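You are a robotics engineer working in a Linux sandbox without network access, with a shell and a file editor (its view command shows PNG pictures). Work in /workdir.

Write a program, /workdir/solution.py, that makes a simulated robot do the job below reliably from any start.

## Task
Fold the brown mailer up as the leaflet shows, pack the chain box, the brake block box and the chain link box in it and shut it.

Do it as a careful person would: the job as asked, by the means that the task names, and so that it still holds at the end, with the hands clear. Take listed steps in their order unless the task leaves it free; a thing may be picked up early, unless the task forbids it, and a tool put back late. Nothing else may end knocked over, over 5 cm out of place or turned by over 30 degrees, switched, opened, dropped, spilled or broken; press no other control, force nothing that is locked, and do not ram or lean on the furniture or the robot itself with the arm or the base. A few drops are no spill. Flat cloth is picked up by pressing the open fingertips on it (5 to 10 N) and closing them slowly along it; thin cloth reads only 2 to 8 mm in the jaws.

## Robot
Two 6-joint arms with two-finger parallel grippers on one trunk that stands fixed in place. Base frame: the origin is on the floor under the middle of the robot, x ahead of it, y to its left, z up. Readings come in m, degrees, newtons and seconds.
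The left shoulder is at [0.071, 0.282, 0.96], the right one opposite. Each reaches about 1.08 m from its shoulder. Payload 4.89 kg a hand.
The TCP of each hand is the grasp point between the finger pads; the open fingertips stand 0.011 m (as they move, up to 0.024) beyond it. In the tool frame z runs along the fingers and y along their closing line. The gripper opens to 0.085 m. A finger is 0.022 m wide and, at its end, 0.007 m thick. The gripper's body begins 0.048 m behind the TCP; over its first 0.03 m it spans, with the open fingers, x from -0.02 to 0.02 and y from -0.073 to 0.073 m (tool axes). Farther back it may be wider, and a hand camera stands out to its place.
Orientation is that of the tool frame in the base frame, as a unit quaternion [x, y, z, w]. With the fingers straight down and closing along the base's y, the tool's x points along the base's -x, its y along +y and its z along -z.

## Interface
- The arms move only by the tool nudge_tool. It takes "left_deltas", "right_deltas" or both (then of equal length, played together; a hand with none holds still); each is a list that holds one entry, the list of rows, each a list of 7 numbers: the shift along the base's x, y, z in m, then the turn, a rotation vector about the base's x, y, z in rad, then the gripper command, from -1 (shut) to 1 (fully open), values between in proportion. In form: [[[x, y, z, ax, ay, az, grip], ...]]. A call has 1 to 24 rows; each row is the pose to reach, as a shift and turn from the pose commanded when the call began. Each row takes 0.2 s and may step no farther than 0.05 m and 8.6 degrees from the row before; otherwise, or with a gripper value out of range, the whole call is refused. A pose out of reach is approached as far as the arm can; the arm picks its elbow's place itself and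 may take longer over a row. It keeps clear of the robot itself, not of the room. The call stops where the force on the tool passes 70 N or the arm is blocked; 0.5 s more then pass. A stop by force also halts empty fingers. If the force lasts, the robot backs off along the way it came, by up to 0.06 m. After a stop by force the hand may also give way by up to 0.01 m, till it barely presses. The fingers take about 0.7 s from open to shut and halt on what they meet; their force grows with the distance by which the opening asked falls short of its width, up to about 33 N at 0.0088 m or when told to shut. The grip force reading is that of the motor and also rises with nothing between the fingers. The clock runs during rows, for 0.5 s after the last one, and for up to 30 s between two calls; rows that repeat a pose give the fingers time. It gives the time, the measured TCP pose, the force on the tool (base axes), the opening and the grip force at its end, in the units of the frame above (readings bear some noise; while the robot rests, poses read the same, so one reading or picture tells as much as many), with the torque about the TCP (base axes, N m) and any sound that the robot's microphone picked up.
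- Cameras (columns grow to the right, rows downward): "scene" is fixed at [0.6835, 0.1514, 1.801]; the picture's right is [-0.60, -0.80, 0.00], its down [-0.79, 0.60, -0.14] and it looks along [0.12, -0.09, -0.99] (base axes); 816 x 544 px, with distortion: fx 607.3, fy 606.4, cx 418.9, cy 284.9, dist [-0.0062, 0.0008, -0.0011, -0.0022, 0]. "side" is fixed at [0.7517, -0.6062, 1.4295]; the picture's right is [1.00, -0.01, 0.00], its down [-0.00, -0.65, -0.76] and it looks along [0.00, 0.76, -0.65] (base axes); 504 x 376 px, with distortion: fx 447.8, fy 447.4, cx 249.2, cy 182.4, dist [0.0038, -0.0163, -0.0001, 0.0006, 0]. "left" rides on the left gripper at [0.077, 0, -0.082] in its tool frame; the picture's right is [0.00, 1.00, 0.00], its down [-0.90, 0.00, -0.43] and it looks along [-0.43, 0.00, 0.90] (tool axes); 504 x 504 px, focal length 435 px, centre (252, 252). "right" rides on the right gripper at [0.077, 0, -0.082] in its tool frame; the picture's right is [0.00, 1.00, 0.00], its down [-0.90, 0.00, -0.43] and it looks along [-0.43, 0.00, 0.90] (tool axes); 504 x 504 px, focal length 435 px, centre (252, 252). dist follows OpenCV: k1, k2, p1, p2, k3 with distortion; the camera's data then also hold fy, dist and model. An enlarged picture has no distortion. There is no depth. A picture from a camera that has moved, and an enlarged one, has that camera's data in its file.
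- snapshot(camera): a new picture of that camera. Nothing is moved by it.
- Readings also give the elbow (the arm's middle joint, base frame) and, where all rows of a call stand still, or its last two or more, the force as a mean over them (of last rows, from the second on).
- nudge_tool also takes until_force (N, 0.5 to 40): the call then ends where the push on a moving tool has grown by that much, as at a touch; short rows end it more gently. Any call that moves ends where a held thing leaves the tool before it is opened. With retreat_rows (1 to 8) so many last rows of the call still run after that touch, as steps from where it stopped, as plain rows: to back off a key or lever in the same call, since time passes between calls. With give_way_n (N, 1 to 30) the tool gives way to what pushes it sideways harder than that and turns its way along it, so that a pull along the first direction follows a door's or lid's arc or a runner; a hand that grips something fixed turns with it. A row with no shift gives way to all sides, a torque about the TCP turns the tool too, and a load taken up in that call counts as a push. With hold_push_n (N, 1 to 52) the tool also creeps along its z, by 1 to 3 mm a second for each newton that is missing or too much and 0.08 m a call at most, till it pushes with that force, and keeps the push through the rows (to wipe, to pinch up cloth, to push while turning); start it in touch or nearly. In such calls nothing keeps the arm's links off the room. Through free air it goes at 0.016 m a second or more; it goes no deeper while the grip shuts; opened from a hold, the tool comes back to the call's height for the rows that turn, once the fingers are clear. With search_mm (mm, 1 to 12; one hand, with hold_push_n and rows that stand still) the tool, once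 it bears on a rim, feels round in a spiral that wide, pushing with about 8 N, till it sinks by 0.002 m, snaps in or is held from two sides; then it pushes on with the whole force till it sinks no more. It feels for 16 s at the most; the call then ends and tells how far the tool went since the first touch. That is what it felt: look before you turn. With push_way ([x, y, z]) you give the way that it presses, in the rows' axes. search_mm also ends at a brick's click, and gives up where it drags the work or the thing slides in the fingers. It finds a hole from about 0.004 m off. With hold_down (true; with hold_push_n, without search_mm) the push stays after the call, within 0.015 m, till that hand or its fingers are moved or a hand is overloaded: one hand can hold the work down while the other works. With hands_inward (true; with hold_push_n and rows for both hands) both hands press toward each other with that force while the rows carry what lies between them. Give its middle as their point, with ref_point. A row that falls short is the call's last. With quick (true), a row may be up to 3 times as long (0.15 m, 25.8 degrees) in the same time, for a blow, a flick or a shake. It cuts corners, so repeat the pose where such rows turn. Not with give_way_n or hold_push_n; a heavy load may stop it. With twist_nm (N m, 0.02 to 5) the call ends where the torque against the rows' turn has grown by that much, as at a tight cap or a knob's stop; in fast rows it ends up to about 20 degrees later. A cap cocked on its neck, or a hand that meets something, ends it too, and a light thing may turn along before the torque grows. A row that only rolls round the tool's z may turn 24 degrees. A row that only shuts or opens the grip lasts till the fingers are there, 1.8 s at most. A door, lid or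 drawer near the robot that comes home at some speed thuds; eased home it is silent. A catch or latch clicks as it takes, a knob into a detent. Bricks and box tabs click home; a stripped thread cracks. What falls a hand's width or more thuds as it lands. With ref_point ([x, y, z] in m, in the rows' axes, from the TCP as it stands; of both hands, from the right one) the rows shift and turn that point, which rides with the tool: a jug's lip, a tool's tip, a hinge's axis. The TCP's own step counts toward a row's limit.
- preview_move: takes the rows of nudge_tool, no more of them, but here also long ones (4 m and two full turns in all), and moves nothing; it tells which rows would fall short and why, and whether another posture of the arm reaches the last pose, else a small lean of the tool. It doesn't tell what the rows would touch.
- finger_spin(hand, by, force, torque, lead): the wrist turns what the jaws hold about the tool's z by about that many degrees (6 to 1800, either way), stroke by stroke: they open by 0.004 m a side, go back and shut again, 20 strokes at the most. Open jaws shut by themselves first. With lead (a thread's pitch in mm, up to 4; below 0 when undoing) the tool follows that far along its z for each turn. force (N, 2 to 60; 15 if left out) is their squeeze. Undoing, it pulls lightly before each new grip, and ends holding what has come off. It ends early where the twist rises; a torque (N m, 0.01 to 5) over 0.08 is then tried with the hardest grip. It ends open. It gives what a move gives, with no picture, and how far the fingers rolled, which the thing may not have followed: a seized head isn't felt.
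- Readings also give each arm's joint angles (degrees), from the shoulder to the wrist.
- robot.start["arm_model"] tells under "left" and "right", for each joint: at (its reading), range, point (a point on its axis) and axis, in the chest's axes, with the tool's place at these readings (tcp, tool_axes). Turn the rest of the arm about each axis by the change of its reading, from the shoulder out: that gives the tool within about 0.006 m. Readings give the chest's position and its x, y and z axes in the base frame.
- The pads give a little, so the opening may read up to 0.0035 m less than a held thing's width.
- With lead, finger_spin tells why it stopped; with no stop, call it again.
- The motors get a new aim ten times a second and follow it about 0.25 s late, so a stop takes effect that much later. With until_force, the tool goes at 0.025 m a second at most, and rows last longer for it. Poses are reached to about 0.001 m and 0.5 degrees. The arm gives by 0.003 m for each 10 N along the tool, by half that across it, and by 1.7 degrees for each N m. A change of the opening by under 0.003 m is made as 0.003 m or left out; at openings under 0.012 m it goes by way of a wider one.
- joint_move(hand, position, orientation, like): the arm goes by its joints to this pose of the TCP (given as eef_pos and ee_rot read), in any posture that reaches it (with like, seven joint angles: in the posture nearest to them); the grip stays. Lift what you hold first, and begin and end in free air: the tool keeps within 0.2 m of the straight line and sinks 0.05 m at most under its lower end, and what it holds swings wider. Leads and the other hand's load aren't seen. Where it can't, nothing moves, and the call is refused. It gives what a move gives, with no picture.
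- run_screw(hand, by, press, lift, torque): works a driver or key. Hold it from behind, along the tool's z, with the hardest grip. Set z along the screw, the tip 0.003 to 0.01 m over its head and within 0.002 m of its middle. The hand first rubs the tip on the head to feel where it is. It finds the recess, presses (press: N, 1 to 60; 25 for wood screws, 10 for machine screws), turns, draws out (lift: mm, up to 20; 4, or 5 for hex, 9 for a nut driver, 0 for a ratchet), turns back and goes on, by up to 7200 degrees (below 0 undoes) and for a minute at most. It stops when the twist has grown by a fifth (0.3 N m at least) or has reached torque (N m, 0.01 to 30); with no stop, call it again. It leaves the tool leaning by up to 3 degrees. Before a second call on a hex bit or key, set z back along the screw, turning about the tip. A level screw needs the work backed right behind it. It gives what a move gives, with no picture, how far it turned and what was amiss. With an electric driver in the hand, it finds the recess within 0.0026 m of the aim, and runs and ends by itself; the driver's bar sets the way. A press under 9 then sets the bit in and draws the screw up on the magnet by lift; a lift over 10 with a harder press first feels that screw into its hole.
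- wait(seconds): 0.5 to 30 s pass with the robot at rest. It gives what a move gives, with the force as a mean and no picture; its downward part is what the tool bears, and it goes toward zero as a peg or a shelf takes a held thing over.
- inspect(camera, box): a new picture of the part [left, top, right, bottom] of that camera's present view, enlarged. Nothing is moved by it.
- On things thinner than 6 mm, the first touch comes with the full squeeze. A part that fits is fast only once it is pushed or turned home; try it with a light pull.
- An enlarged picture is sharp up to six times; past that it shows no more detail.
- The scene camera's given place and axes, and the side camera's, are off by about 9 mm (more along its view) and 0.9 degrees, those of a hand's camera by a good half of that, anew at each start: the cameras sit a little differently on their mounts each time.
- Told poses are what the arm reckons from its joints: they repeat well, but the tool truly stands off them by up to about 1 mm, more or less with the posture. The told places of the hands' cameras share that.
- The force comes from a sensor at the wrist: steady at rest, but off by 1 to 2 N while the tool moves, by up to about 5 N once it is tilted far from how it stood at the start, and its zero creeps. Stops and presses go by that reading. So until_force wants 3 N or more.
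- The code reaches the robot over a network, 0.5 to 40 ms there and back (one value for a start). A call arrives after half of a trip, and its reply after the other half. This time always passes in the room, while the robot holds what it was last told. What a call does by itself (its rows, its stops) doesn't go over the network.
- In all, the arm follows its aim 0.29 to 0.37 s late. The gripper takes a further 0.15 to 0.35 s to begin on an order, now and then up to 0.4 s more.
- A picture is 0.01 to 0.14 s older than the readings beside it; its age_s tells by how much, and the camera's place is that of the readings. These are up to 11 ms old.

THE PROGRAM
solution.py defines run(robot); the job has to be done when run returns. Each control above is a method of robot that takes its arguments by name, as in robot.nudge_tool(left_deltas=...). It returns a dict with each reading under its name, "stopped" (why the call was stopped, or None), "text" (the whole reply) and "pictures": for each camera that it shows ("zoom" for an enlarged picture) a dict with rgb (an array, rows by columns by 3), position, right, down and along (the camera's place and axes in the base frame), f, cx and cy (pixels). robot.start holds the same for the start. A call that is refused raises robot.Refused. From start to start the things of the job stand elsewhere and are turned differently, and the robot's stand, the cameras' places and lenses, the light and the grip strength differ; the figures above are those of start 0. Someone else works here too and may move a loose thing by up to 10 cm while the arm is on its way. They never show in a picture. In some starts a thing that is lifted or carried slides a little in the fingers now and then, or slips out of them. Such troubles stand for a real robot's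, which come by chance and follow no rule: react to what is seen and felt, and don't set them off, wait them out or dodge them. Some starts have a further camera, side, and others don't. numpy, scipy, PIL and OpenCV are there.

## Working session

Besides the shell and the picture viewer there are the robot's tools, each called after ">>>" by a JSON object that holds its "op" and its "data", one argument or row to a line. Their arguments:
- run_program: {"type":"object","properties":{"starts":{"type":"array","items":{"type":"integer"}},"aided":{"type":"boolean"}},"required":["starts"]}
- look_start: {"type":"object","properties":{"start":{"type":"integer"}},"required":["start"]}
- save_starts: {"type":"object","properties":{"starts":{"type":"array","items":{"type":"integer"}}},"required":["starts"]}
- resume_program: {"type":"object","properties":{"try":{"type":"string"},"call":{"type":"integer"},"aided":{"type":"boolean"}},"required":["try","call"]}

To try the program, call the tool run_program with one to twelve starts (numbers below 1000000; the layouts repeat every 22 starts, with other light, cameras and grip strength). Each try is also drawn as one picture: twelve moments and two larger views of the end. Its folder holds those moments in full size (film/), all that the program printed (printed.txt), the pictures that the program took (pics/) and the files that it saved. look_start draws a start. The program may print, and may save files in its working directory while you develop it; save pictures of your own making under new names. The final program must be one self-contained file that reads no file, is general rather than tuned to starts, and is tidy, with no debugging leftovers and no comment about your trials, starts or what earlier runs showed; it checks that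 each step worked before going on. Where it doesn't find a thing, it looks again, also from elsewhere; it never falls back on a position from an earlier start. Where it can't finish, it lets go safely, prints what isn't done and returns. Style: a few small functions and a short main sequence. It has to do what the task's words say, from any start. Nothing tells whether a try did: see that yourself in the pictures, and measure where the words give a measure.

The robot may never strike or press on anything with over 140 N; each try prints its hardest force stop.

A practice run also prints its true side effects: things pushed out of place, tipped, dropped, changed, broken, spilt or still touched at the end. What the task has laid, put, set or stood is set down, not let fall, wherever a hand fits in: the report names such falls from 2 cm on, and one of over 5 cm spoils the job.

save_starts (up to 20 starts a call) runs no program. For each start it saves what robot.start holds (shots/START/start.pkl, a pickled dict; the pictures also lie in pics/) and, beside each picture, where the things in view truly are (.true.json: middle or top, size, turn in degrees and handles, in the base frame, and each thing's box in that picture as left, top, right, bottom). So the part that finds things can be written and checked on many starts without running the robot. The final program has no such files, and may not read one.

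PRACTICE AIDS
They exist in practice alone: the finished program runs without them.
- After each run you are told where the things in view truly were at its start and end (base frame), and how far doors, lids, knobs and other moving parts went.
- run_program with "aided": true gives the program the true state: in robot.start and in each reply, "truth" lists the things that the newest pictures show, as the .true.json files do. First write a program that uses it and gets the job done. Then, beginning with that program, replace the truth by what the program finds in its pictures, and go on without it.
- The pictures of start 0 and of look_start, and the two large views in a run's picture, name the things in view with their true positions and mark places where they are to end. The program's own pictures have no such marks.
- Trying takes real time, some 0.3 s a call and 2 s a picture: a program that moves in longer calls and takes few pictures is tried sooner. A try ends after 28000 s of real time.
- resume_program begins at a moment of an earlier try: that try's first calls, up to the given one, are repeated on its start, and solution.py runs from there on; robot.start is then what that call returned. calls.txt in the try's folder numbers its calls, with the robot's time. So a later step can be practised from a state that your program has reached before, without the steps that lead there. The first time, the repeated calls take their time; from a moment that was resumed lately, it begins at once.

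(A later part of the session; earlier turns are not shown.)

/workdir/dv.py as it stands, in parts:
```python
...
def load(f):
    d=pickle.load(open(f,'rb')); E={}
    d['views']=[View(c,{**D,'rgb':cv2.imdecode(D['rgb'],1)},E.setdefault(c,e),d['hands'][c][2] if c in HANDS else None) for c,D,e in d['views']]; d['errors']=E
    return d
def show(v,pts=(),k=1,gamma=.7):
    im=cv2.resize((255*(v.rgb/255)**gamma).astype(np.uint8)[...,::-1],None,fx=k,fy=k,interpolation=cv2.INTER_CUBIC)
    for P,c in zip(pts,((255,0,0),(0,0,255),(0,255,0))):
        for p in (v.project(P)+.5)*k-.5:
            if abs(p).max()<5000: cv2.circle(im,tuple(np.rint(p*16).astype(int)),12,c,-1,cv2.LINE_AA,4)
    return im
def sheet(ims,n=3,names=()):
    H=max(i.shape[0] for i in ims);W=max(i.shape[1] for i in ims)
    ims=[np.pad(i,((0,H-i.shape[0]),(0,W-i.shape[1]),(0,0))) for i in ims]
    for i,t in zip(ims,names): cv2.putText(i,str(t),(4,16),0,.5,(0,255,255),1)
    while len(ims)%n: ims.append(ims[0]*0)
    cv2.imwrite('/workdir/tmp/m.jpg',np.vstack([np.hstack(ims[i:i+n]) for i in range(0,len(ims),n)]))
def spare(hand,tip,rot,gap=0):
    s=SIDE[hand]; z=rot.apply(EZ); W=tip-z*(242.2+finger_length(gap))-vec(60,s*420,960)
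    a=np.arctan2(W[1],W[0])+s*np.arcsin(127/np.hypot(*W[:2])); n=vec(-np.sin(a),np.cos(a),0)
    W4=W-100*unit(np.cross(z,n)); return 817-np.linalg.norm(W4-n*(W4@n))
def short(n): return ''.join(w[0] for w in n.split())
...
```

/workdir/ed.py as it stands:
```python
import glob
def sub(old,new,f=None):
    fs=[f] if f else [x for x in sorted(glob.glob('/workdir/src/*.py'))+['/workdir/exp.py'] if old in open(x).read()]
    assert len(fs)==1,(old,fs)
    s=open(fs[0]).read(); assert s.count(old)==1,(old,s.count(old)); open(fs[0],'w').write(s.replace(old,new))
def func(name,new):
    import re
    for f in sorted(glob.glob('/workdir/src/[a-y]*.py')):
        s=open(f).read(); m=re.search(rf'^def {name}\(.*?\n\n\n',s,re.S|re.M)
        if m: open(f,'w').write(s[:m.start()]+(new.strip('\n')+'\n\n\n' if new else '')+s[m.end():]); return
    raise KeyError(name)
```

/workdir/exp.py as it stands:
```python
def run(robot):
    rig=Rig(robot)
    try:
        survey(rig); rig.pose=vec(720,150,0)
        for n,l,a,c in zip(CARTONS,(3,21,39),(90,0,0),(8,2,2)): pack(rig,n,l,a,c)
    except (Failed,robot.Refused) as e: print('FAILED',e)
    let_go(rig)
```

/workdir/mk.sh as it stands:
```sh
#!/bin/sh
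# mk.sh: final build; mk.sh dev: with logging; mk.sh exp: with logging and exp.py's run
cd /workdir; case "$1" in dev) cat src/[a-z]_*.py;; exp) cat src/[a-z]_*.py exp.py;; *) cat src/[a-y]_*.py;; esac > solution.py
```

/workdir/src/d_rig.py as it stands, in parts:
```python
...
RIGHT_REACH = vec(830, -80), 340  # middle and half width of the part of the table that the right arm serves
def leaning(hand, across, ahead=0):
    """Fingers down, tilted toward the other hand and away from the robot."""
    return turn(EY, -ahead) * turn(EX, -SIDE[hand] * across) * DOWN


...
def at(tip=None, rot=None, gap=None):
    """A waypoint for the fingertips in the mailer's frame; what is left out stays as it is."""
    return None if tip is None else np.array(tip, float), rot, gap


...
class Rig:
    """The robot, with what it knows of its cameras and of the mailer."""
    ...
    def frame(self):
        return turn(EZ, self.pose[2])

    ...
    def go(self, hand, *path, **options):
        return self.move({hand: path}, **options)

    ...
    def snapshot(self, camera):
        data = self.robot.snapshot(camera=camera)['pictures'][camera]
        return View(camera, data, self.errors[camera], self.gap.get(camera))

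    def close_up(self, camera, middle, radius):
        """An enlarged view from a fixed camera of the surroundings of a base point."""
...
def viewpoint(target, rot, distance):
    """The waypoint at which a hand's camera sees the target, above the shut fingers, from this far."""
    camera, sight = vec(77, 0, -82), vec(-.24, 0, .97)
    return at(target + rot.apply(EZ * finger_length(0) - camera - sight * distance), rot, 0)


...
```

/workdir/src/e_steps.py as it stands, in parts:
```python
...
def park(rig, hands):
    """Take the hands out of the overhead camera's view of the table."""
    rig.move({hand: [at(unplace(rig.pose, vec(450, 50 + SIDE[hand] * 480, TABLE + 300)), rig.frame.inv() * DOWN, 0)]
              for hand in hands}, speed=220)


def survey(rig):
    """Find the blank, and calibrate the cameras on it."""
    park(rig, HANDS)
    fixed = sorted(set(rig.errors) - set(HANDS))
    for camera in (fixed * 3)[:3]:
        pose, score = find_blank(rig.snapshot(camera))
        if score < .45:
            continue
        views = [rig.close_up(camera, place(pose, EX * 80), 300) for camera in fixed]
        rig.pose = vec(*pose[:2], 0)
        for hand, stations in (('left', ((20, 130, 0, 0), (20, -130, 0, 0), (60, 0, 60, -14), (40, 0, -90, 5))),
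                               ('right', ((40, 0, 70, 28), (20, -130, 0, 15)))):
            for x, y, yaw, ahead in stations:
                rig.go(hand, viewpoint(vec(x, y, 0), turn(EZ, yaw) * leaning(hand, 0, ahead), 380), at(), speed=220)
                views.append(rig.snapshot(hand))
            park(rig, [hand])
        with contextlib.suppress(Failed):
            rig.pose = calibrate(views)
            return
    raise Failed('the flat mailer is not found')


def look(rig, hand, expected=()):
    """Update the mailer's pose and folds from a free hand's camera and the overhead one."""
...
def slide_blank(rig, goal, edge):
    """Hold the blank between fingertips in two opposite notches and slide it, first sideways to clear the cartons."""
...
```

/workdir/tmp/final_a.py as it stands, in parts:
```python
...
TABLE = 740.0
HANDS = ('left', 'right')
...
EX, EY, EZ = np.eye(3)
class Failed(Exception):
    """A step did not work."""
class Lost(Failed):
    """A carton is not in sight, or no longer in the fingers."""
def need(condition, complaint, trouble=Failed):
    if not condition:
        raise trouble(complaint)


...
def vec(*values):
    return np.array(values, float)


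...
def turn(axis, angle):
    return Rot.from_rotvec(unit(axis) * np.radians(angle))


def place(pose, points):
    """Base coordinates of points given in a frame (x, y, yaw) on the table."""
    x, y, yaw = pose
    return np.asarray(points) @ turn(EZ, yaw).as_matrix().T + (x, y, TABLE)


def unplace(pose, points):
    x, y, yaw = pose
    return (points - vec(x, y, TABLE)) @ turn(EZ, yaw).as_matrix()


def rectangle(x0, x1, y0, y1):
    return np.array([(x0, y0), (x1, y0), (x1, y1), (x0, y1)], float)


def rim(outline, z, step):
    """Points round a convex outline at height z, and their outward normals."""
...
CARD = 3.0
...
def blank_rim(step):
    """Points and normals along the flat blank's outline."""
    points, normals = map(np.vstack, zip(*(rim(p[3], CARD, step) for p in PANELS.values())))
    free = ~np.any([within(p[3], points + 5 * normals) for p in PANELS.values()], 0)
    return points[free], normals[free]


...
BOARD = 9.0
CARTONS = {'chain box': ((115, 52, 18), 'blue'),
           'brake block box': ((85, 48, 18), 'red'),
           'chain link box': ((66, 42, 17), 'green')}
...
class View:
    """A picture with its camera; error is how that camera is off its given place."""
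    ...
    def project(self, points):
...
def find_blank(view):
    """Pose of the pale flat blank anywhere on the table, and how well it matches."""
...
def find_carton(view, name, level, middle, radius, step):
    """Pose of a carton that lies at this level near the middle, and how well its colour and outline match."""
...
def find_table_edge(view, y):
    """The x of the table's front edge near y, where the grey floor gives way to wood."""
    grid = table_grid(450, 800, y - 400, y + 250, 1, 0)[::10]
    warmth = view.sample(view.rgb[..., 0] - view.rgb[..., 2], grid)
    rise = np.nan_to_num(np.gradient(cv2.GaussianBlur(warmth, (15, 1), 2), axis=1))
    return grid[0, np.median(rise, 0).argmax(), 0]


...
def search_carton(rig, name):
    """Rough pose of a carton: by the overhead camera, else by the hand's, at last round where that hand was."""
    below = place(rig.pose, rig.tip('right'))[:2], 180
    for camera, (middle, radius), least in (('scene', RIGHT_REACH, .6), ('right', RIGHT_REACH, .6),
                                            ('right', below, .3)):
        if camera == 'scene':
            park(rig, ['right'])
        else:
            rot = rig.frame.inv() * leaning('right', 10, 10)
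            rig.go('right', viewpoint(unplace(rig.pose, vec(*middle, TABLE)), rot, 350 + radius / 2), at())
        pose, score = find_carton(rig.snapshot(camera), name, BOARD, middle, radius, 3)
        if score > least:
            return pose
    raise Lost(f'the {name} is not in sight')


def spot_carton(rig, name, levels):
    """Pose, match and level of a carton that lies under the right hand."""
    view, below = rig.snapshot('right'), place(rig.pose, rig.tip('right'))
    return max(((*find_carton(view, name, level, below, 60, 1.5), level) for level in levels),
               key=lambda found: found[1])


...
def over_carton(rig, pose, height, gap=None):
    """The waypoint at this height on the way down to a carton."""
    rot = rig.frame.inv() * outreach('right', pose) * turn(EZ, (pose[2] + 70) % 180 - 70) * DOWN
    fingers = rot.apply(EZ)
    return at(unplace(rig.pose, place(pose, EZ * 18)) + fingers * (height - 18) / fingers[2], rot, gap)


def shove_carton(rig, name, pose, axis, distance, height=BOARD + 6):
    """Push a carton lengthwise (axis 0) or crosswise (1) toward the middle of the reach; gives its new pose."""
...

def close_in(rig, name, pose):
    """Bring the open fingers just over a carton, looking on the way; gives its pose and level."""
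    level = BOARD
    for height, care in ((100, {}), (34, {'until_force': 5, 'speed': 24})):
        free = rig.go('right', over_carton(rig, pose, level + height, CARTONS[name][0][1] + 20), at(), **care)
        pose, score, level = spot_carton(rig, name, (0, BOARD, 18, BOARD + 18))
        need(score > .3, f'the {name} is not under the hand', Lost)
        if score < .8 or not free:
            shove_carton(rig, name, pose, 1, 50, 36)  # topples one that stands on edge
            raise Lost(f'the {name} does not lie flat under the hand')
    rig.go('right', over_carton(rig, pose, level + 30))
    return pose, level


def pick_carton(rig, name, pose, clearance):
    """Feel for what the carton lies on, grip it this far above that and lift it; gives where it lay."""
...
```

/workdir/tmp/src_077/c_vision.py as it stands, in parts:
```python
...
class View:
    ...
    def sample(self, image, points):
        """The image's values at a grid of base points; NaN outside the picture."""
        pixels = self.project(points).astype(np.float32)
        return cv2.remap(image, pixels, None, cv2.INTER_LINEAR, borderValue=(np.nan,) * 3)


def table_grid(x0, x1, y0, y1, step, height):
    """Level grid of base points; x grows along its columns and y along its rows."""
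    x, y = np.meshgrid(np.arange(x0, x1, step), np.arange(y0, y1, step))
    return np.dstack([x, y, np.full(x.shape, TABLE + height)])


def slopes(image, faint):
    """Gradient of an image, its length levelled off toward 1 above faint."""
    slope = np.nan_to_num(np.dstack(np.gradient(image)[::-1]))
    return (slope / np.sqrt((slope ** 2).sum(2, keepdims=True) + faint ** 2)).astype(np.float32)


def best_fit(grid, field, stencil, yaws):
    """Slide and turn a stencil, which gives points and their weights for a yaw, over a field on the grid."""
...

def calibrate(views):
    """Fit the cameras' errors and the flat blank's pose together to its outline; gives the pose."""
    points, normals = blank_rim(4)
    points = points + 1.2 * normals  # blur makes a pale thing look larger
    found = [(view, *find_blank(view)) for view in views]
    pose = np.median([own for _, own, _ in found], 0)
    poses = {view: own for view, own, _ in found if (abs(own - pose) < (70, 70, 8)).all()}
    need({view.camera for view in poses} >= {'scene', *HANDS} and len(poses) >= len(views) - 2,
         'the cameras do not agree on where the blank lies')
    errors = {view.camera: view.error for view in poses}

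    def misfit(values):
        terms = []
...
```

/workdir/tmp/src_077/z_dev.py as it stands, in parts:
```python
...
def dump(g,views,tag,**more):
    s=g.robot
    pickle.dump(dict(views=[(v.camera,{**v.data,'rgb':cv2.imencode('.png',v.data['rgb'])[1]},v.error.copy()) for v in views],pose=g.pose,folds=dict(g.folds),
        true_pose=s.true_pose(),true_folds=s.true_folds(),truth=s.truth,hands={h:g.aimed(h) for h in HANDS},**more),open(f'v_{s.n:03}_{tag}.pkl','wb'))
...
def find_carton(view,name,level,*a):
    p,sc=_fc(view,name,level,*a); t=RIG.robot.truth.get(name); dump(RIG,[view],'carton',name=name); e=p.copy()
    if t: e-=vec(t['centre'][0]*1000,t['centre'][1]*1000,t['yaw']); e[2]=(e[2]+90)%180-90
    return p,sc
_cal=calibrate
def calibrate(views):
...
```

```bash
cd /workdir && cat >> dv.py <<'E'
import json
def pic(f,camera,E):
    D=json.load(open(f[:-4]+'.json')); D['rgb']=cv2.imread(f)[...,::-1]
    return View(camera,D,E.setdefault(camera,np.zeros(6)),0 if camera in HANDS else None)
E
cat runs/078_start110/pics/003_zoom.json | tr -d ' \n' | cut -c1-400; echo; python3 - <<'E'
from dv import *
fs=sorted(glob.glob('runs/078_start110/pics/*.png'))[4:14]; E={}
cams=['scene','scene','side','left','left','left','left','right','right','side']; ims=[]
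for f,c in zip(fs,cams):
    v=pic(f,c,E); p,s=find_blank(v); print(f[-14:],p,round(s,2)); ims.append(cv2.resize(show(v,[place(p,blank_rim(8)[0])]),(300,300),interpolation=cv2.INTER_AREA))
sheet(ims,5)
E
```

```text
{"position":[0.5079,-0.0809,2.112],"right":[0.5284,-0.849,0.0],"down":[-0.819,-0.5097,-0.2636],"along":[0.2238,0.1393,-0.9646],"f":1311.4,"cx":491.4,"cy":356.8,"age_s":0.128}

/002_scene.png [784. 220.  18.] 0.88
s/003_zoom.png [784. 220.  18.] 0.91
s/004_zoom.png [744. 132.  40.] 0.19
s/006_left.png [780. 220.  16.] 0.19
s/009_left.png [1032.   40.  102.] 0.17
s/011_left.png [784. 224.  16.] 0.23
s/014_left.png [776. 224.  16.] 0.22
/018_right.png [792. 224.  16.] 0.4
/020_right.png [ 780.  216. -164.] 0.23
s/023_side.png [ 420. -296.   20.] 0.23
```

View /workdir/tmp/m.jpg

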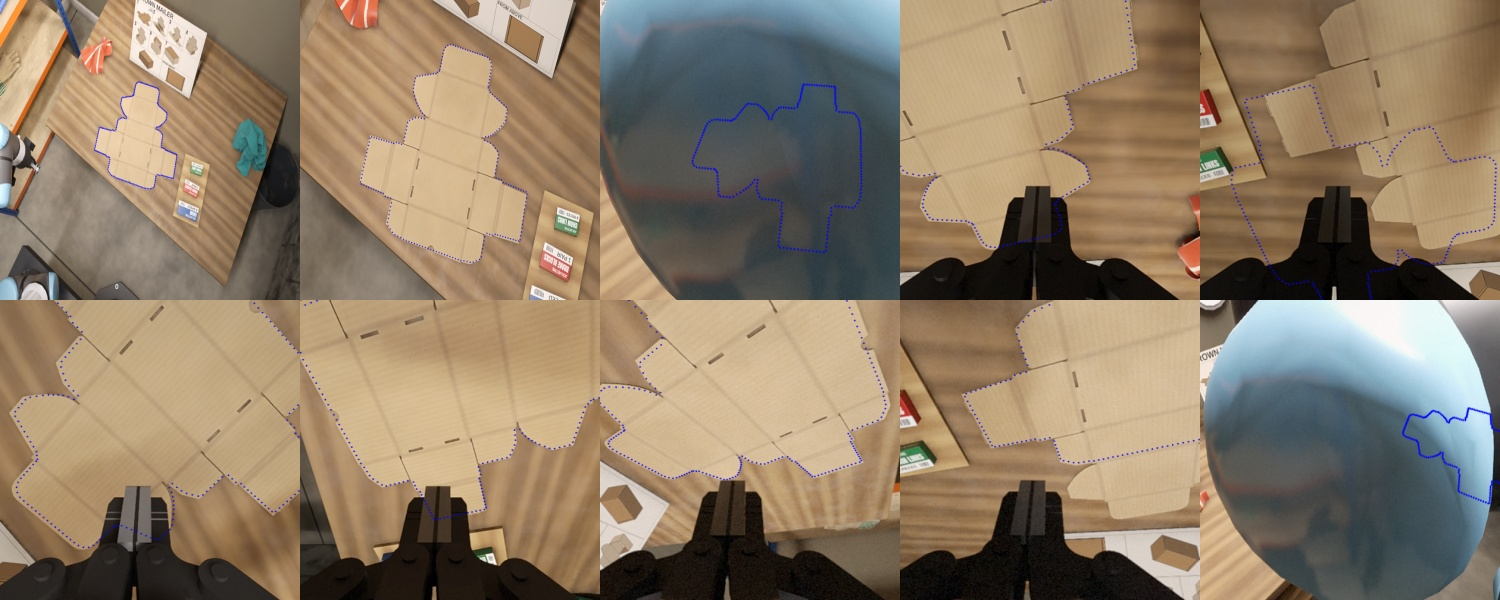

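```bash
cd /workdir && ls runs/078_start108/pics/*.png | tail -8 | xargs -n1 basename | tr '\n' ' '; python3 - <<'E'
from dv import *
fs=sorted(glob.glob('runs/078_start108/pics/*.png'))[-8:]
sheet([cv2.resize(cv2.imread(f),(360,360),interpolation=cv2.INTER_AREA) for f in fs[:4]+fs[-2:]],3,[f[-13:] for f in fs[:4]+fs[-2:]])
P=np.array([json.load(open(f))['position'] for f in glob.glob('runs/07[078]*/pics/000_scene.json')+glob.glob('shots/*/pics/000_scene.json')])*1000
print(len(P),P.min(0),P.max(0),P.std(0))
E
```

```text
129_right.png 130_zoom.png 142_right.png 143_zoom.png 155_right.png 156_zoom.png 168_right.png 169_zoom.png 61 [ 396.6 -266.  1736.2] [1116.5  639.1 2112. ] [115.8 190.8  89.3]
```

View /workdir/tmp/m.jpg

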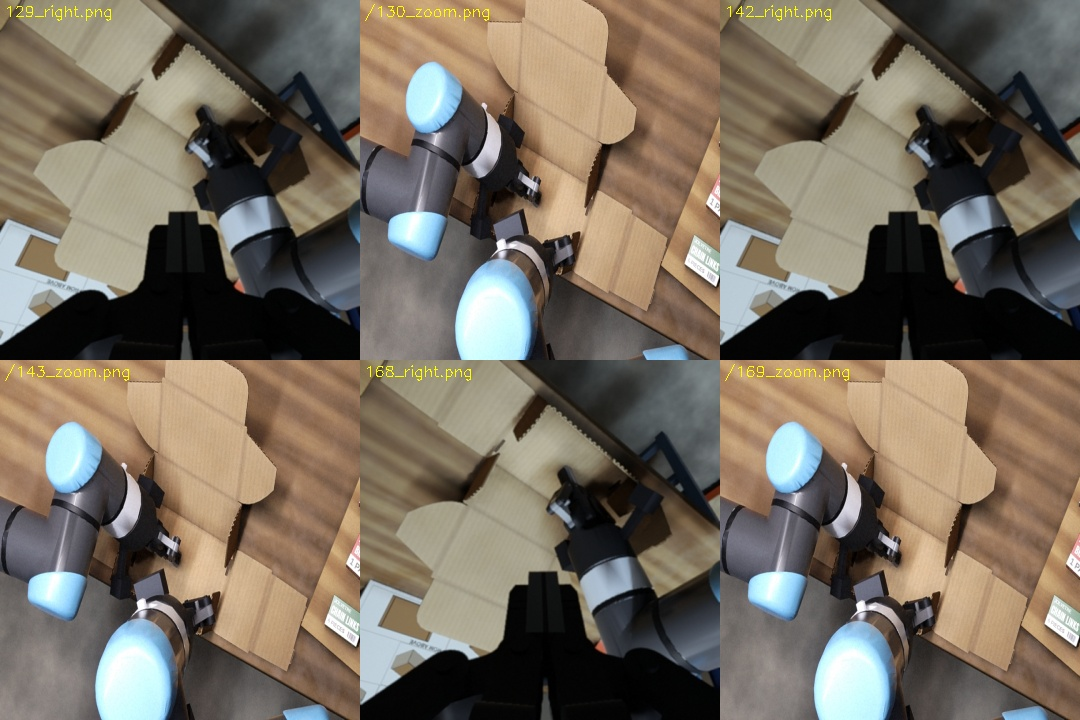

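```bash
cd /workdir && python3 - <<'E'
from ed import *
func('find_blank','''
def find_blank(view, near=None):
    """Pose of the pale flat blank, near a given one or anywhere on the table, and how well it matches."""
    points, normals = blank_rim(4)
    (x0, y0), (x1, y1), yaws = (200, -600), (1350, 900), range(-180, 180, 2)
    if near is not None:
        outline = place(near, points)[:, :2]
        (x0, y0), (x1, y1), yaws = outline.min(0) - 70, outline.max(0) + 70, near[2] + np.arange(-5, 6)
    grid = table_grid(x0, x1, y0, y1, 4, CARD)
    shade = view.sample(cv2.GaussianBlur(view.shade, (0, 0), 1), grid)
    return best_fit(grid, slopes(cv2.GaussianBlur(shade, (0, 0), 1), .03),
                    lambda yaw: (points, -turn(EZ, yaw).apply(normals)[:, :2] / len(points)), yaws)
''')
sub("def calibrate(views):","def calibrate(views, rough):","/workdir/src/c_vision.py")
sub("*find_blank(view)) for view","*find_blank(view, rough)) for view")
sub("calibrate(views)\n            return","calibrate(views, pose)\n            return")
sub("views = [rig.close_up(camera, place(pose, EX * 80), 300) for camera in fixed]","views = [rig.close_up('scene', place(pose, EX * 80), 300)]")
sub("""def calibrate(views):
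    dump(RIG,views,'cal'); return _cal(views)""","""def calibrate(views,rough):
    dump(RIG,views,'cal'); return _cal(views,rough)""")
sub("""    return p,sc
""","""    if sys._getframe(1).f_code.co_name!='<genexpr>': say(f"  {view.camera} {short(name)} {sc:.2f}",e)
    return p,sc
""")
E
cat > evcal.py <<'E'
from dv import *
for f in sorted(glob.glob(sys.argv[1]+'/v_*_cal.pkl')):
    d=load(f); V=[v for v in d['views'] if v.camera!='side']
    for v in V: v.error[:]=0
    r,s=find_blank(V[0]); F=[find_blank(v,r) for v in V]
    dev=np.array([p-d['true_pose'] for p,_ in F])
    print(f[5:17],round(s,2),dev[0],abs(dev[1:]).max(0),round(min(s for _,s in F),2),calibrate(V,r)-d['true_pose'])
E
python3 evcal.py 'runs/07[07]*' & python3 - <<'E'
from dv import *
for run in sorted(glob.glob('runs/078*')):
    fs=[f for f in sorted(glob.glob(run+'/pics/*.png')) if '/000_' not in f]; E={}
    V=[pic([f for f in fs if 'zoom' in f][0],'scene',E)]+[pic(f,'left',E) for f in [f for f in fs if 'left' in f][:4]]+[pic(f,'right',E) for f in [f for f in fs if 'right' in f][:2]]
    r,s=find_blank(pic(fs[0],'scene',E)); F=[find_blank(v,r) for v in V]; p=calibrate(V,r); dev=np.array([q-p for q,_ in F])
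    print(run[5:],round(s,2),dev[0],abs(dev[1:]).max(0),round(min(s for _,s in F),2),p)
E
wait
```

```text
078_start100 0.88 [-22.1  -2.8   0.8] [ 9.9 13.2  1.2] 0.19 [752.6 210.8   0.2]
078_start101 0.84 [-20.6   2.2   0.2] [15.4  9.8  2.2] 0.15 [760.4 341.   -9.2]
078_start102 0.87 [ 1.7 14.4  0.1] [6.3 9.6 0.9] 0.17 [769.8 220.    0.9]
078_start103 0.85 [-2.8  5.8  0.5] [9.2 6.2 1.5] 0.18 [757.9 109.8   8.5]
078_start104 0.88 [-4.5 -4.   0.2] [8.5 8.  1.2] 0.18 [792.3 215.3  10.8]
078_start105 0.82 [-30.4   8.5   0.2] [5.6 4.5 1.2] 0.15 [749.5 271.1  -7.2]
078_start106 0.89 [-3.7 -6.4 -0.3] [ 4.3 13.6  1.3] 0.17 [739.4 225.7  -9.7]
078_start107 0.83 [16.7 10.3  0. ] [12.7 10.3  2. ] 0.18 [721.  281.2  15. ]
078_start108 0.87 [13.6 -9.2 -0.4] [9.6 9.2 1.6] 0.14 [756.2 227.2 -20.6]
078_start109 0.88 [ -4.6 -12.6   1.4] [3.4 3.4 1.6] 0.17 [733.2 255.8  11.6]
078_start110 0.88 [ 3.3 -4.7  0.9] [11.3  8.7  2.1] 0.15 [781.  225.5  16.1]
070_start50/ 0.86 [19.9 -9.   0. ] [12.1  9.   1. ] 0.19 [-0.3  0.1  0.3]
070_start51/ 0.86 [ -1.4 -15.8   0. ] [10.6  8.2  1. ] 0.14 [-0.3 -1.  -0.5]
070_start52/ 0.89 [-12.4   4.7   0. ] [12.4 12.7  1. ] 0.2 [-0.1  0.5 -0.3]
070_start53/ 0.9 [22.5  9.5 -1. ] [10.5 13.5  3. ] 0.15 [ 0.7 -1.7 -0.3]
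070_start54/ 0.93 [-8.1 22.   0. ] [8.1 6.  2. ] 0.17 [-1.7  0.8  0.4]
070_start54/ 0.93 [-8.1 22.   0. ] [ 4.1 10.   2. ] 0.16 [-1.7  0.8  0.4]
070_start57/ 0.85 [-0.2  9.3 -1. ] [7.8 6.7 1. ] 0.18 [ 0.2  0.1 -0.2]
070_start59/ 0.78 [ 14.1 -18.4   0. ] [6.1 9.6 1. ] 0.18 [ 0.5  1.5 -0.2]
070_start60/ 0.89 [-12.2   8.3   0. ] [7.8 8.3 1. ] 0.15 [-0.6 -0.4 -0.6]
070_start62/ 0.86 [ 5.8 -4.7  0. ] [5.8 4.7 1. ] 0.17 [0.1 0.8 0.3]
070_start63/ 0.9 [12.9  0.   0. ] [11.1  4.   2. ] 0.18 [-0.8 -0.5 -0.1]
077_start40/ 0.91 [ 9.8 -8.7  0. ] [ 5.8 11.3  1. ] 0.17 [0.5 0.3 0.1]
077_start41/ 0.91 [-7.1  8.   1. ] [8.9 8.  3. ] 0.16 [-0.1 -0.9 -0.3]
077_start45/ 0.93 [-34.4  31.2   0. ] [ 9.6 11.2  2. ] 0.18 [ 0.7 -0.1 -0.1]
077_start49/ 0.87 [ 7.  15.3  0. ] [7.  7.3 1. ] 0.16 [ 0.3 -0.2  0.4]
077_start49/ 0.85 [ 7.  15.3  0. ] [7.  7.3 2. ] 0.18 [ 0.3 -0.2  0.1]
077_start56/ 0.9 [-5.5 13.   1. ] [5.5 9.  1. ] 0.18 [0.3 0.2 0.2]
077_start58/ 0.89 [20.5  0.  -1. ] [4.5 8.  2. ] 0.17 [ 0.2 -0.1  0.1]
077_start61/ 0.89 [  3.1 -22.4   0. ] [ 7.1 17.6  2. ] 0.15 [ 0.6 -0.6 -0.5]
077_start61/ 0.89 [  3.1 -22.4   0. ] [ 7.1 17.6  2. ] 0.18 [ 0.5 -0.7 -0.5]
077_start64/ 0.91 [29.8  3.   0. ] [5.8 7.  1. ] 0.14 [ 0.   0.1 -0.6]
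077_start65/ 0.87 [ -4.4 -15.8   0. ] [8.4 8.2 2. ] 0.15 [ 0.2 -0.3  0.4]
077_start74/ 0.86 [-12.4 -15.3   0. ] [3.6 3.3 1. ] 0.2 [-0.   0.7 -0.2]
```

```bash
cd /workdir; sh mk.sh dev
```

```text
(no output)
```

>>> {"op": "run_program", "data": {
  "starts": [108],
  "aided": true
}}

```text
start 108: the program ran to its end; ended at 350 s after 141 calls; force stops 0; side effects: none; picture: runs/079_start108/film.png
truly, at the start (base frame, m): brown mailer middle [0.756, 0.227, 0.741], turned -110.0 degrees; chain box middle [0.932, -0.122, 0.758], turned -98.0 degrees; brown mailer inside top [0.76, 0.226, 0.743], turned -110.0 degrees; brake block box middle [0.844, -0.113, 0.758], turned -103.0 degrees; chain link box middle [0.762, -0.09, 0.757], turned -96.0 degrees; brown mailer front wall middle [0.669, 0.259, 0.741], turned to -0.0 degrees (shut 90.0, open 0.0); brown mailer left front ear middle [0.71, 0.367, 0.741], turned to -0.0 degrees (shut 90.0, open 0.0); brown mailer left outer wall middle [0.801, 0.349, 0.741], turned to -0.0 degrees (shut 90.0, open 0.0); brown mailer right front ear middle [0.63, 0.151, 0.741], turned to -0.0 degrees (shut 90.0, open 0.0); brown mailer left wall top middle [0.815, 0.386, 0.741], turned to 0.0 degrees (shut 90.0, open 0.0); brown mailer left inner wall middle [0.829, 0.423, 0.741], turned to 0.0 degrees (shut 90.0, open 0.0); brown mailer right outer wall middle [0.711, 0.105, 0.741], turned to -0.0 degrees (shut 90.0, open 0.0); brown mailer back wall middle [0.843, 0.195, 0.741], turned to -0.0 degrees (shut 90.0, open 0.0); brown mailer left back ear middle [0.882, 0.303, 0.741], turned to 0.0 degrees (shut 90.0, open 0.0); brown mailer right wall top middle [0.697, 0.068, 0.741], turned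 to 0.0 degrees (shut 90.0, open 0.0); brown mailer right back ear middle [0.802, 0.087, 0.741], turned to 0.0 degrees (shut 90.0, open 0.0)
truly, at the end (base frame, m): brown mailer middle [0.72, 0.238, 0.741], turned -92.0 degrees; chain box middle [0.932, -0.122, 0.758], turned -98.0 degrees; brown mailer inside top [0.724, 0.238, 0.743], turned -92.0 degrees; brake block box middle [0.844, -0.113, 0.758], turned -103.0 degrees; chain link box middle [0.762, -0.089, 0.757], turned -96.0 degrees; brown mailer left inner wall middle [0.725, 0.411, 0.778], turned to 88.9 degrees (shut 90.0, open 0.0); brown mailer left front ear middle [0.681, 0.329, 0.782], turned to 90.8 degrees (shut 90.0, open 0.0); brown mailer left wall top middle [0.725, 0.408, 0.742], turned to 1.4 degrees (shut 90.0, open 0.0)
truly, parts that move: brown mailer front wall turns from 90 (shut) to 0 (open) degrees: -0 at the start, -3.8 to 137.6 on the way, 74.2 at the end; brown mailer left front ear turns from 90 (shut) to 0 (open) degrees: -0 at the start, -5.3 to 164.7 on the way, 90.8 at the end; brown mailer left outer wall turns from 90 (shut) to 0 (open) degrees: -0 at the start, -0 to 0.3 on the way, 0 at the end; brown mailer right front ear turns from 90 (shut) to 0 (open) degrees: -0 at the start, -5.3 to 164.1 on the way, 90.6 at the end; brown mailer left wall top turns from 90 (shut) to 0 (open) degrees: 0 at the start, 0 to 9.1 on the way, 1.4 at the end; brown mailer left inner wall turns from 90 (shut) to 0 (open) degrees: 0 at the start, 0 to 150.2 on the way, 88.9 at the end; brown mailer right outer wall turns from 90 (shut) to 0 (open) degrees: -0 at the start, -0 to 0.4 on the way, 0 at the end; brown mailer back wall turns from 90 (shut) to 0 (open) degrees: -0 at the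 start, -0.7 to 130.3 on the way, 50 at the end
Stopped: the right inner wall does not stay folded. Not done: folding its ears in, locking its side walls, packing the three boxes, shutting the lid.
```

```bash
cd /workdir && ./G 079_start108 17 34; ./G 079_start108 | grep -A12 'crease_inner_wall:4 R' | head -14; ./G 079_start108 | grep 'fit' | tr '\n' ';'
```

```text
17 park:2 R(-317,-646,300)
18 park:2 L(-393,176,300) R(-55,-723,300) M=0,0,1
  scene cb 1.07 [-1.5  1.5 -2. ]
  scene bbb 0.65 [-0.5 -1.5  3. ]
  scene clb 0.51 [ 331. -213.   -8.]
20 slide_blank:10 L(-81,159,70) R(81,-160,70)
21 slide_blank:10 L(-80,160,6) R(81,-160,6)
22 slide_blank:12 L(-80,160,0) F(-1,-1,5) R(81,-160,-1)
23 slide_blank:15 L(-151,115,0) F(1,1,3) R(84,-115,-1) F(0,-3,3) M=-31,1,20
24 slide_blank:18 L(-76,157,6) R(76,-156,6) M=2,0,-1
25 slide_blank:18 L(-76,157,78) R(76,-156,80)
26 slide_blank:19 L(-40,220,150) R(-40,-221,150)
  fit 0.50
30 raise_back_wall:8 L(250,114,27) R(-124,-30,12) M=0,-1,0
31 raise_back_wall:10 R(-123,-31,-6) F(2,0,2) M=-1,-1,0t8 bw=-1 fw=-4
32 raise_back_wall:11 L(250,58,26) M=-1,-2,0t9
33 raise_back_wall:12 L(251,59,18) R(-124,-31,15) M=-2,-2,0t7 bw=0 fw=-1
34 raise_back_wall:14 R(-60,-10,61) F(1,-2,3) M=-2,-3,0t7
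104 crease_inner_wall:4 R(0,-257,6) M=-1,0,0
105 crease_inner_wall:5 R(0,-257,2) >> touch4
106 crease_inner_wall:6 R(0,-256,3)
107 crease_inner_wall:7 R(0,-250,2)
108 crease_inner_wall:16 R(0,-196,70)
109 crease_inner_wall:17 R(0,-136,22)
110 crease_inner_wall:18 wait 
111 crease_inner_wall:19 R(0,-233,134)
  fit 0.34
115 crease_inner_wall:4 R(0,-257,5) M=0,1,-1
116 crease_inner_wall:5 R(0,-257,2) >> touch4
117 crease_inner_wall:6 R(0,-256,3)
118 crease_inner_wall:7 R(0,-247,3)
119 crease_inner_wall:16 R(0,-193,70)
  fit 0.50;  fit 0.40;  fit 0.44;  fit 0.47;  fit 0.50;  fit 0.50;  fit 0.32;  fit 0.34;  fit 0.34;  fit 0.34;  fit 0.34;  fit 0.35;
```

```bash
cd /workdir && python3 - <<'E'
from dv import *
out=[]
for r in sorted(glob.glob('runs/069*')+glob.glob('runs/07[079]_*')):
    L=open(r+'/log.txt').read(); m=re.search(r'(\d+) crease_inner_wall:4 R',L); n=int(m[1])
    f=[f for f in sorted(glob.glob(r+'/v_*look.pkl')) if int(f.split('/v_')[1][:3])<n]
    d=pickle.load(open(f[-1],'rb')); d0=pickle.load(open(f[0],'rb')); b=d['truth'].get('order board')
    if not b: continue
    B=unplace(d['true_pose'],place((b['centre'][0]*1000,b['centre'][1]*1000,b['yaw']),rim(rectangle(-75,75,-130,130),0,1)[0]))
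    gap=np.hypot(np.maximum(abs(B[:,0])-7,0),np.maximum(abs(B[:,1]+258)-11,0)).min()
    out.append((round(gap),int(r.split('start')[1])%22,r[5:],round(d0['pose'][1]),round(d['true_pose'][1])))
print(sorted(out)[:12])
ims=[]
for r in ('079_start108','070_start60'):
    d=load(sorted(glob.glob(f'runs/{r}/v_*carton.pkl'))[0]); v=d['views'][0]; c=v.project(vec(*d['truth']['order board']['centre'])*1000).astype(int)
    ims.append(cv2.resize(v.rgb[max(0,c[1]-80):c[1]+80,c[0]-80:c[0]+80,::-1].astype(np.uint8),None,fx=2.2,fy=2.2,interpolation=cv2.INTER_CUBIC))
sheet(ims,2)
E
```

```text
[(6, 20, '079_start108', 239, 235), (7, 10, '070_start54', 232, 232), (10, 6, '070_start50', 219, 213), (10, 13, '070_start57', 324, 320), (12, 16, '070_start60', 215, 211), (13, 2, '069_start2', 215, 209), (13, 20, '077_start64', 272, 269), (14, 20, '069_start20', 272, 269), (15, 17, '077_start61', 269, 263), (16, 1, '069_start1', 287, 280), (16, 1, '077_start45', 284, 280), (19, 5, '077_start49', 328, 323)]
```

View /workdir/tmp/m.jpg

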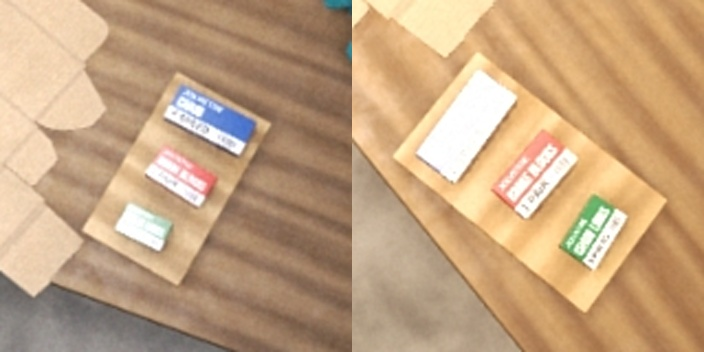

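```bash
cd /workdir && cat dry.py | cut -c1-220; python3 - <<'E'
from dv import *
T=[];Fp=[]
for r in sorted(glob.glob('runs/069*')+glob.glob('runs/07[079]_*')):
    d=load(sorted(glob.glob(f'{r}/v_*carton.pkl'))[0]); v=d['views'][0]; keep=v.rgb.copy()
    for n in CARTONS:
        t=d['truth'][n]; c=vec(*t['centre'])*1000; v.rgb=keep.copy()
        p,s=find_carton(v,n,BOARD,c,15,3); T.append((round(s,2),r[14:],short(n)))
        L,W,_=CARTONS[n][0]; poly=v.project(place((*c[:2],t['yaw']),np.c_[rectangle(-L/2-12,L/2+12,-W/2-12,W/2+12),[20]*4])).astype(np.int32)
        cv2.fillPoly(v.rgb,[poly],(190,150,100)); p,s=find_carton(v,n,BOARD,*RIGHT_REACH,3); Fp.append((round(s,2),r[14:],short(n),int(p[0]),int(p[1])))
print(sorted(T)[:14]); print(sorted(Fp)[::-1][:8])
E
```

```text
"dry run of the steps with a perfect fake robot: least reach to spare per step"
from dv import *
import dv
class Fake:
    Refused=KeyError
    def __init__(s):
        s.st={'pictures':{},'text':'','stopped':None}; s.worst={}
        for h in HANDS: s.st.update({h+'_eef_pos':vec(.55,.1+SIDE[h]*.25,1),h+'_ee_rot':[0,1,0,0],h+'_opening':0,h+'_ft_force':np.zeros(3)})
        s.start=s.st
    def wait(s,**k): return s.st
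    def nudge_tool(s,**k):
        f=sys._getframe(1)
        while 'self' in f.f_locals: f=f.f_back
        for h in HANDS:
            if h+'_deltas' not in k: continue
            p,R=s.st[h+'_eef_pos'],Rot.from_quat(s.st[h+'_ee_rot']); last=np.zeros(3)
            for r in np.array(k[h+'_deltas'][0]):
                P,Q=p+r[:3],Rot.from_rotvec(r[3:6])*R; key=(f.f_code.co_name,h[0])
                if np.linalg.norm(r[:3]-last)>.05: print('LONG',key,np.linalg.norm(r[:3]-last))
                last=r[:3]; s.worst[key]=min(s.worst.get(key,999),spare(h,P*1000+Q.apply(EZ*24),Q))
            s.st.update({h+'_eef_pos':P,h+'_ee_rot':Q.as_quat(),h+'_opening':(r[6]+1)*.0425})
        return s.st
dv.need=lambda *a:None
dv.look=lambda rig,h,e=(): [rig.go(h,lookout(h,b)) for b in (25,50,40)]
def new(pose):
    F=Fake(); rig=Rig(F); rig.pose=vec(*pose); rig.folds={'back wall':60,'lid':-22,'tuck flap':0}; return F,rig
for pose in ((726,280,0),(726,215,0),(676,325,0),(676,215,0)):
    F,rig=new(pose); dv.place_blank=lambda r:None
    raise_back_wall(rig,'left'); pin(rig,'right',25,-20,leaning('right',35,5)); raise_front_wall(rig,'left')
    for h in HANDS: dv.look(rig,h); fold_ear(rig,h,-1); fold_ear(rig,h,1); crease_inner_wall(rig,h)
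    lean_lid_back(rig,'right'); hold_back_wall(rig); right_front_wall(rig)
    for h in HANDS: raise_outer_wall(rig,h); roll_side(rig,h); clamp(rig,h)
    print(pose,{k:round(v) for k,v in F.worst.items() if v<60})
for pose in ((726,156,0),(735,150,-3),(676,213,0)):
    F,rig=new(pose); dv.look(rig,'left'); crease_tuck_flap(rig,'left'); rig.folds['tuck flap']=61
    for h in HANDS: dv.look(rig,h); crease_wing(rig,h); clamp(rig,h)
    dv.look(rig,'left'); shut_lid(rig,'left')
    print(pose,{k:round(v) for k,v in F.worst.items() if v<60})
[(0.36, '108', 'clb'), (0.52, '60', 'cb'), (0.65, '60', 'bbb'), (0.66, '108', 'bbb'), (0.9, '53', 'clb'), (0.92, '50', 'clb'), (0.94, '2', 'bbb'), (0.96, '53', 'bbb'), (0.97, '50', 'bbb'), (0.97, '63', 'bbb'), (1.0, '54', 'clb'), (1.02, '3', 'clb'), (1.04, '20', 'clb'), (1.05, '63', 'clb')]
[(0.68, '62', 'clb', 934, 0), (0.68, '49', 'clb', 796, 12), (0.66, '59', 'clb', 916, -252), (0.65, '50', 'clb', 889, -183), (0.64, '64', 'clb', 937, -144), (0.64, '56', 'clb', 673, -159), (0.64, '40', 'clb', 934, 0), (0.64, '3', 'clb', 742, -246)]
```

```bash
cd /workdir && python3 - <<'E'
from dv import *
A=[];B=[]
for r in sorted(glob.glob('runs/069*')+glob.glob('runs/07[07]_*')):
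    L=open(r+'/log.txt').read()
    for m in re.finditer(r'\d+ (\w+):\d+ R\(-?\d+,-?\d+,(\d+)\).*\n.* snap right.*\n((?:  \w+@.*\n)+)',L):
        s=max((float(x[1]),x[0]) for x in re.findall(r'(\w+)@\d+ (-?[\d.]+)',m[3]))
        if '63' not in r[9:]: (A if m[1]=='close_in' else B).append((*s,r[14:],m[1][:6],m[2]))
print(len(A),sorted(A)[:10]); print(len(B),sorted(B)[:10]); print([b for b in B if b[3]=='search'])
E
sed -i 's/for pose in ((726,280,0),(726,215,0),(676,325,0),(676,215,0))/for pose in ((726,285,0),(730,298,0),(676,328,0),(680,342,0))/' dry.py; python3 dry.py | head -4
```

```text
176 [(0.59, 'bbb', '54', 'close_', '43'), (0.73, 'bbb', '64', 'close_', '43'), (0.79, 'bbb', '53', 'close_', '43'), (1.11, 'clb', '56', 'close_', '109'), (1.16, 'bbb', '57', 'close_', '43'), (1.16, 'clb', '57', 'close_', '43'), (1.17, 'bbb', '61', 'close_', '43'), (1.19, 'clb', '61', 'close_', '44'), (1.2, 'bbb', '0', 'close_', '43'), (1.2, 'bbb', '2', 'close_', '42')]
82 [(0.91, 'cb', '60', 'search', '378'), (0.97, 'bbb', '62', 'set_do', '109'), (0.98, 'bbb', '57', 'set_do', '110'), (1.0, 'bbb', '56', 'set_do', '98'), (1.0, 'clb', '62', 'set_do', '110'), (1.01, 'bbb', '65', 'set_do', '98'), (1.06, 'bbb', '3', 'set_do', '110'), (1.06, 'bbb', '40', 'set_do', '98'), (1.06, 'bbb', '5', 'set_do', '110'), (1.07, 'clb', '57', 'set_do', '110')]
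[(0.91, 'cb', '60', 'search', '378')]
(726, 285, 0) {('raise_back_wall', 'l'): 31, ('crease_inner_wall', 'r'): 48, ('lean_lid_back', 'r'): 25, ('raise_outer_wall', 'r'): 21, ('roll_side', 'r'): 40}
(730, 298, 0) {('raise_back_wall', 'l'): 23, ('raise_back_wall', 'r'): 53, ('pin', 'r'): 49, ('<lambda>', 'r'): 59, ('crease_inner_wall', 'r'): 36, ('lean_lid_back', 'r'): 14, ('raise_outer_wall', 'r'): 8, ('roll_side', 'r'): 28}
(676, 328, 0) {('crease_inner_wall', 'r'): 55, ('lean_lid_back', 'r'): 31, ('raise_outer_wall', 'r'): 19, ('roll_side', 'r'): 42}
(680, 342, 0) {('raise_back_wall', 'l'): 55, ('pin', 'r'): 56, ('crease_inner_wall', 'r'): 43, ('lean_lid_back', 'r'): 18, ('raise_outer_wall', 'r'): 5, ('roll_side', 'r'): 28}
```

```bash
cd /workdir && python3 - <<'E'
from ed import *
func('close_in','''
def close_in(rig, name, pose):
    """Bring the open fingers just over a carton, looking on the way; gives its pose and level."""
    levels = 0, BOARD, 18, BOARD + 18
    rig.go('right', over_carton(rig, pose, BOARD + 100, CARTONS[name][0][1] + 20), at())
    pose, score, level = spot_carton(rig, name, levels)
    need(score > .3, f'the {name} is not under the hand', Lost)
    if score < .8 or not rig.go('right', over_carton(rig, pose, level + 34), at(), until_force=5, speed=24):
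        shove_carton(rig, name, pose, 1, 50, 36)  # topples one that stands on edge
        raise Lost(f'the {name} does not lie flat')
    pose, score, level = spot_carton(rig, name, levels)
    need(score > .8, f'the {name} has moved', Lost)
    rig.go('right', over_carton(rig, pose, level + 30))
    return pose, level
''')
func('place_blank','''
def workplace(rig, edge):
    """The pose in which the blank is folded: its front wall over the table's edge, and clear of the cartons' board."""
    goal = vec(edge + 76, 215, 0)
    for name in CARTONS:
        x, y, _ = place(search_carton(rig, name), rim(rectangle(-85, 85, -50, 50), 0, 10)[0]).T
        goal[1] = max(goal[1], *y + np.interp(x - goal[0], (25, 80, 160), (277, 268, 175)))
    return goal


def place_blank(rig):
    park(rig, HANDS)
    edge = find_table_edge(rig.snapshot('scene'), rig.pose[1])
    goal = workplace(rig, edge)
    for _ in range(5):
        if (abs(goal - rig.pose) < (6, 8, 3)).all():
            return
        slide_blank(rig, goal, edge)
        look(rig, 'left')
    raise Failed('the blank does not slide to the edge of the table')
''')
sub("(('scene', RIGHT_REACH, .6), ('right', RIGHT_REACH, .6),","(('scene', RIGHT_REACH, .8), ('right', RIGHT_REACH, .7),")
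E
cat > exp.py <<'E'
def run(robot):
    rig=Rig(robot); survey(rig)
    for k,(yaw,across,ahead,mid,dist) in enumerate(((0,10,10,(830,-80),520),(0,10,10,(860,-120),560),(30,0,25,(840,-120),560))):
        rot = rig.frame.inv() * turn(EZ,yaw)*leaning('right', across, ahead)
        rig.go('right', viewpoint(unplace(rig.pose, vec(*mid, TABLE)), rot, dist), at())
        v=rig.snapshot('right')
        for n in CARTONS: find_carton(v,n,BOARD,*RIGHT_REACH,3)
E
python3 - <<'E'
from dv import *
d=load([f for f in sorted(glob.glob('runs/070_start60/v_*carton.pkl')) if pickle.load(open(f,'rb'))['views'][0][0]=='right'][0]); v=d['views'][0]
P=[]
for i in range(22):
    T=json.load(open(glob.glob(f'shots/{i}/pics/*scene.true.json')[0])); T=T if isinstance(T,list) else list(T.values())[0]
    for t in T:
        if t['name'] in CARTONS:
            L,W,_=CARTONS[t['name']][0]; P.append(place((t['centre'][0]*1000,t['centre'][1]*1000,t['yaw']),np.c_[rectangle(-L/2,L/2,-W/2,W/2),[27]*4]))
P=np.vstack(P); print(P.min(0),P.max(0)); sheet([show(v,[P])],1)
E
```

```text
Traceback (most recent call last):
  File "<stdin>", line 6, in <module>
TypeError: 'float' object is not iterable
```

View /workdir/tmp/m.jpg

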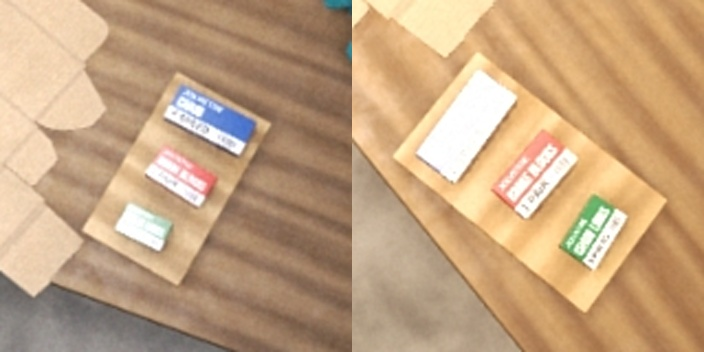

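```bash
cd /workdir && python3 - <<'E'
from dv import *
d=load([f for f in sorted(glob.glob('runs/070_start60/v_*carton.pkl')) if pickle.load(open(f,'rb'))['views'][0][0]=='right'][0]); v=d['views'][0]
P=[]
for i in range(22):
    T=json.load(open(glob.glob(f'shots/{i}/pics/*scene.true.json')[0])); T=[x for x in T.values() if isinstance(x,list)][0]
    for t in T:
        if t['name'] in CARTONS:
            L,W,_=CARTONS[t['name']][0]; P.append(place((t['centre'][0]*1000,t['centre'][1]*1000,t['yaw']),np.c_[rectangle(-L/2,L/2,-W/2,W/2),[27]*4]))
P=np.vstack(P); np.save('tmp/P.npy',P); print(P.min(0),P.max(0)); sheet([show(v,[P,P+.7,P-.7])],1)
E
```

```text
[ 629.4 -313.7  767. ] [1011.3   29.   767. ]
```

View /workdir/tmp/m.jpg

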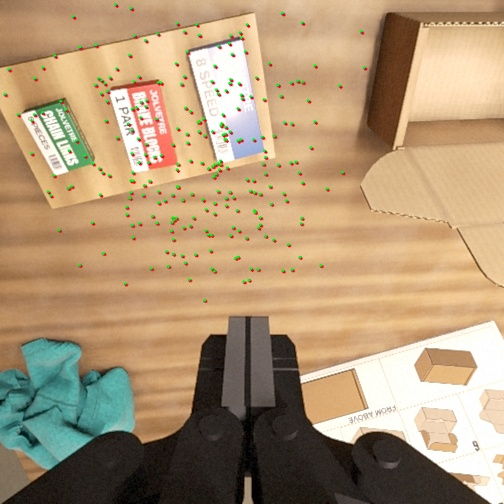

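```bash
cd /workdir && python3 - <<'E'
from dv import *
P=np.load('tmp/P.npy')
for mid,across,ahead,dist in (((830,-80),10,10,520),((770,-130),10,25,520),((770,-130),35,-5,520),((770,-130),35,0,560),((780,-130),30,-5,540),((780,-130),5,25,540)):
    rot=leaning('right',across,ahead); tip,_,_=viewpoint(vec(*mid,TABLE),rot,dist); tcp=tip-rot.apply(EZ*24)
    D=dict(rgb=np.zeros((504,504,3)),position=(tcp+rot.apply((77,0,-82)))/1000,right=rot.apply(EY),down=rot.apply((-.9,0,-.43)),along=rot.apply((-.43,0,.9)),f=435,cx=252,cy=252)
    px=View('right',D,np.zeros(6),0).project(P); print(mid,across,ahead,dist,tip,round(spare('right',tip,rot)),px.min(0),px.max(0))
E
```

```text
(830, -80) 10 10 520 [ 714.8 -149.2 1118.1] 148 [  7.5 -52.9] [366.  298.4]
(770, -130) 10 25 520 [ 560.9 -199.2 1075.4] 373 [78.6 55.4] [404.1 297. ]
(770, -130) 35 -5 520 [ 750.8 -358.5 1069.3] 113 [95.5 20. ] [364.7 351.8]
(770, -130) 35 0 560 [ 712.6 -380.8 1098.1] 146 [111.3  36. ] [359.6 333.4]
(780, -130) 30 -5 540 [ 759.1 -338.9 1105. ] 87 [94.3 15.1] [368.  338.1]
(780, -130) 5 25 540 [ 556.4 -166.4 1095. ] 342 [83.5 49.4] [401.2 289.1]
```

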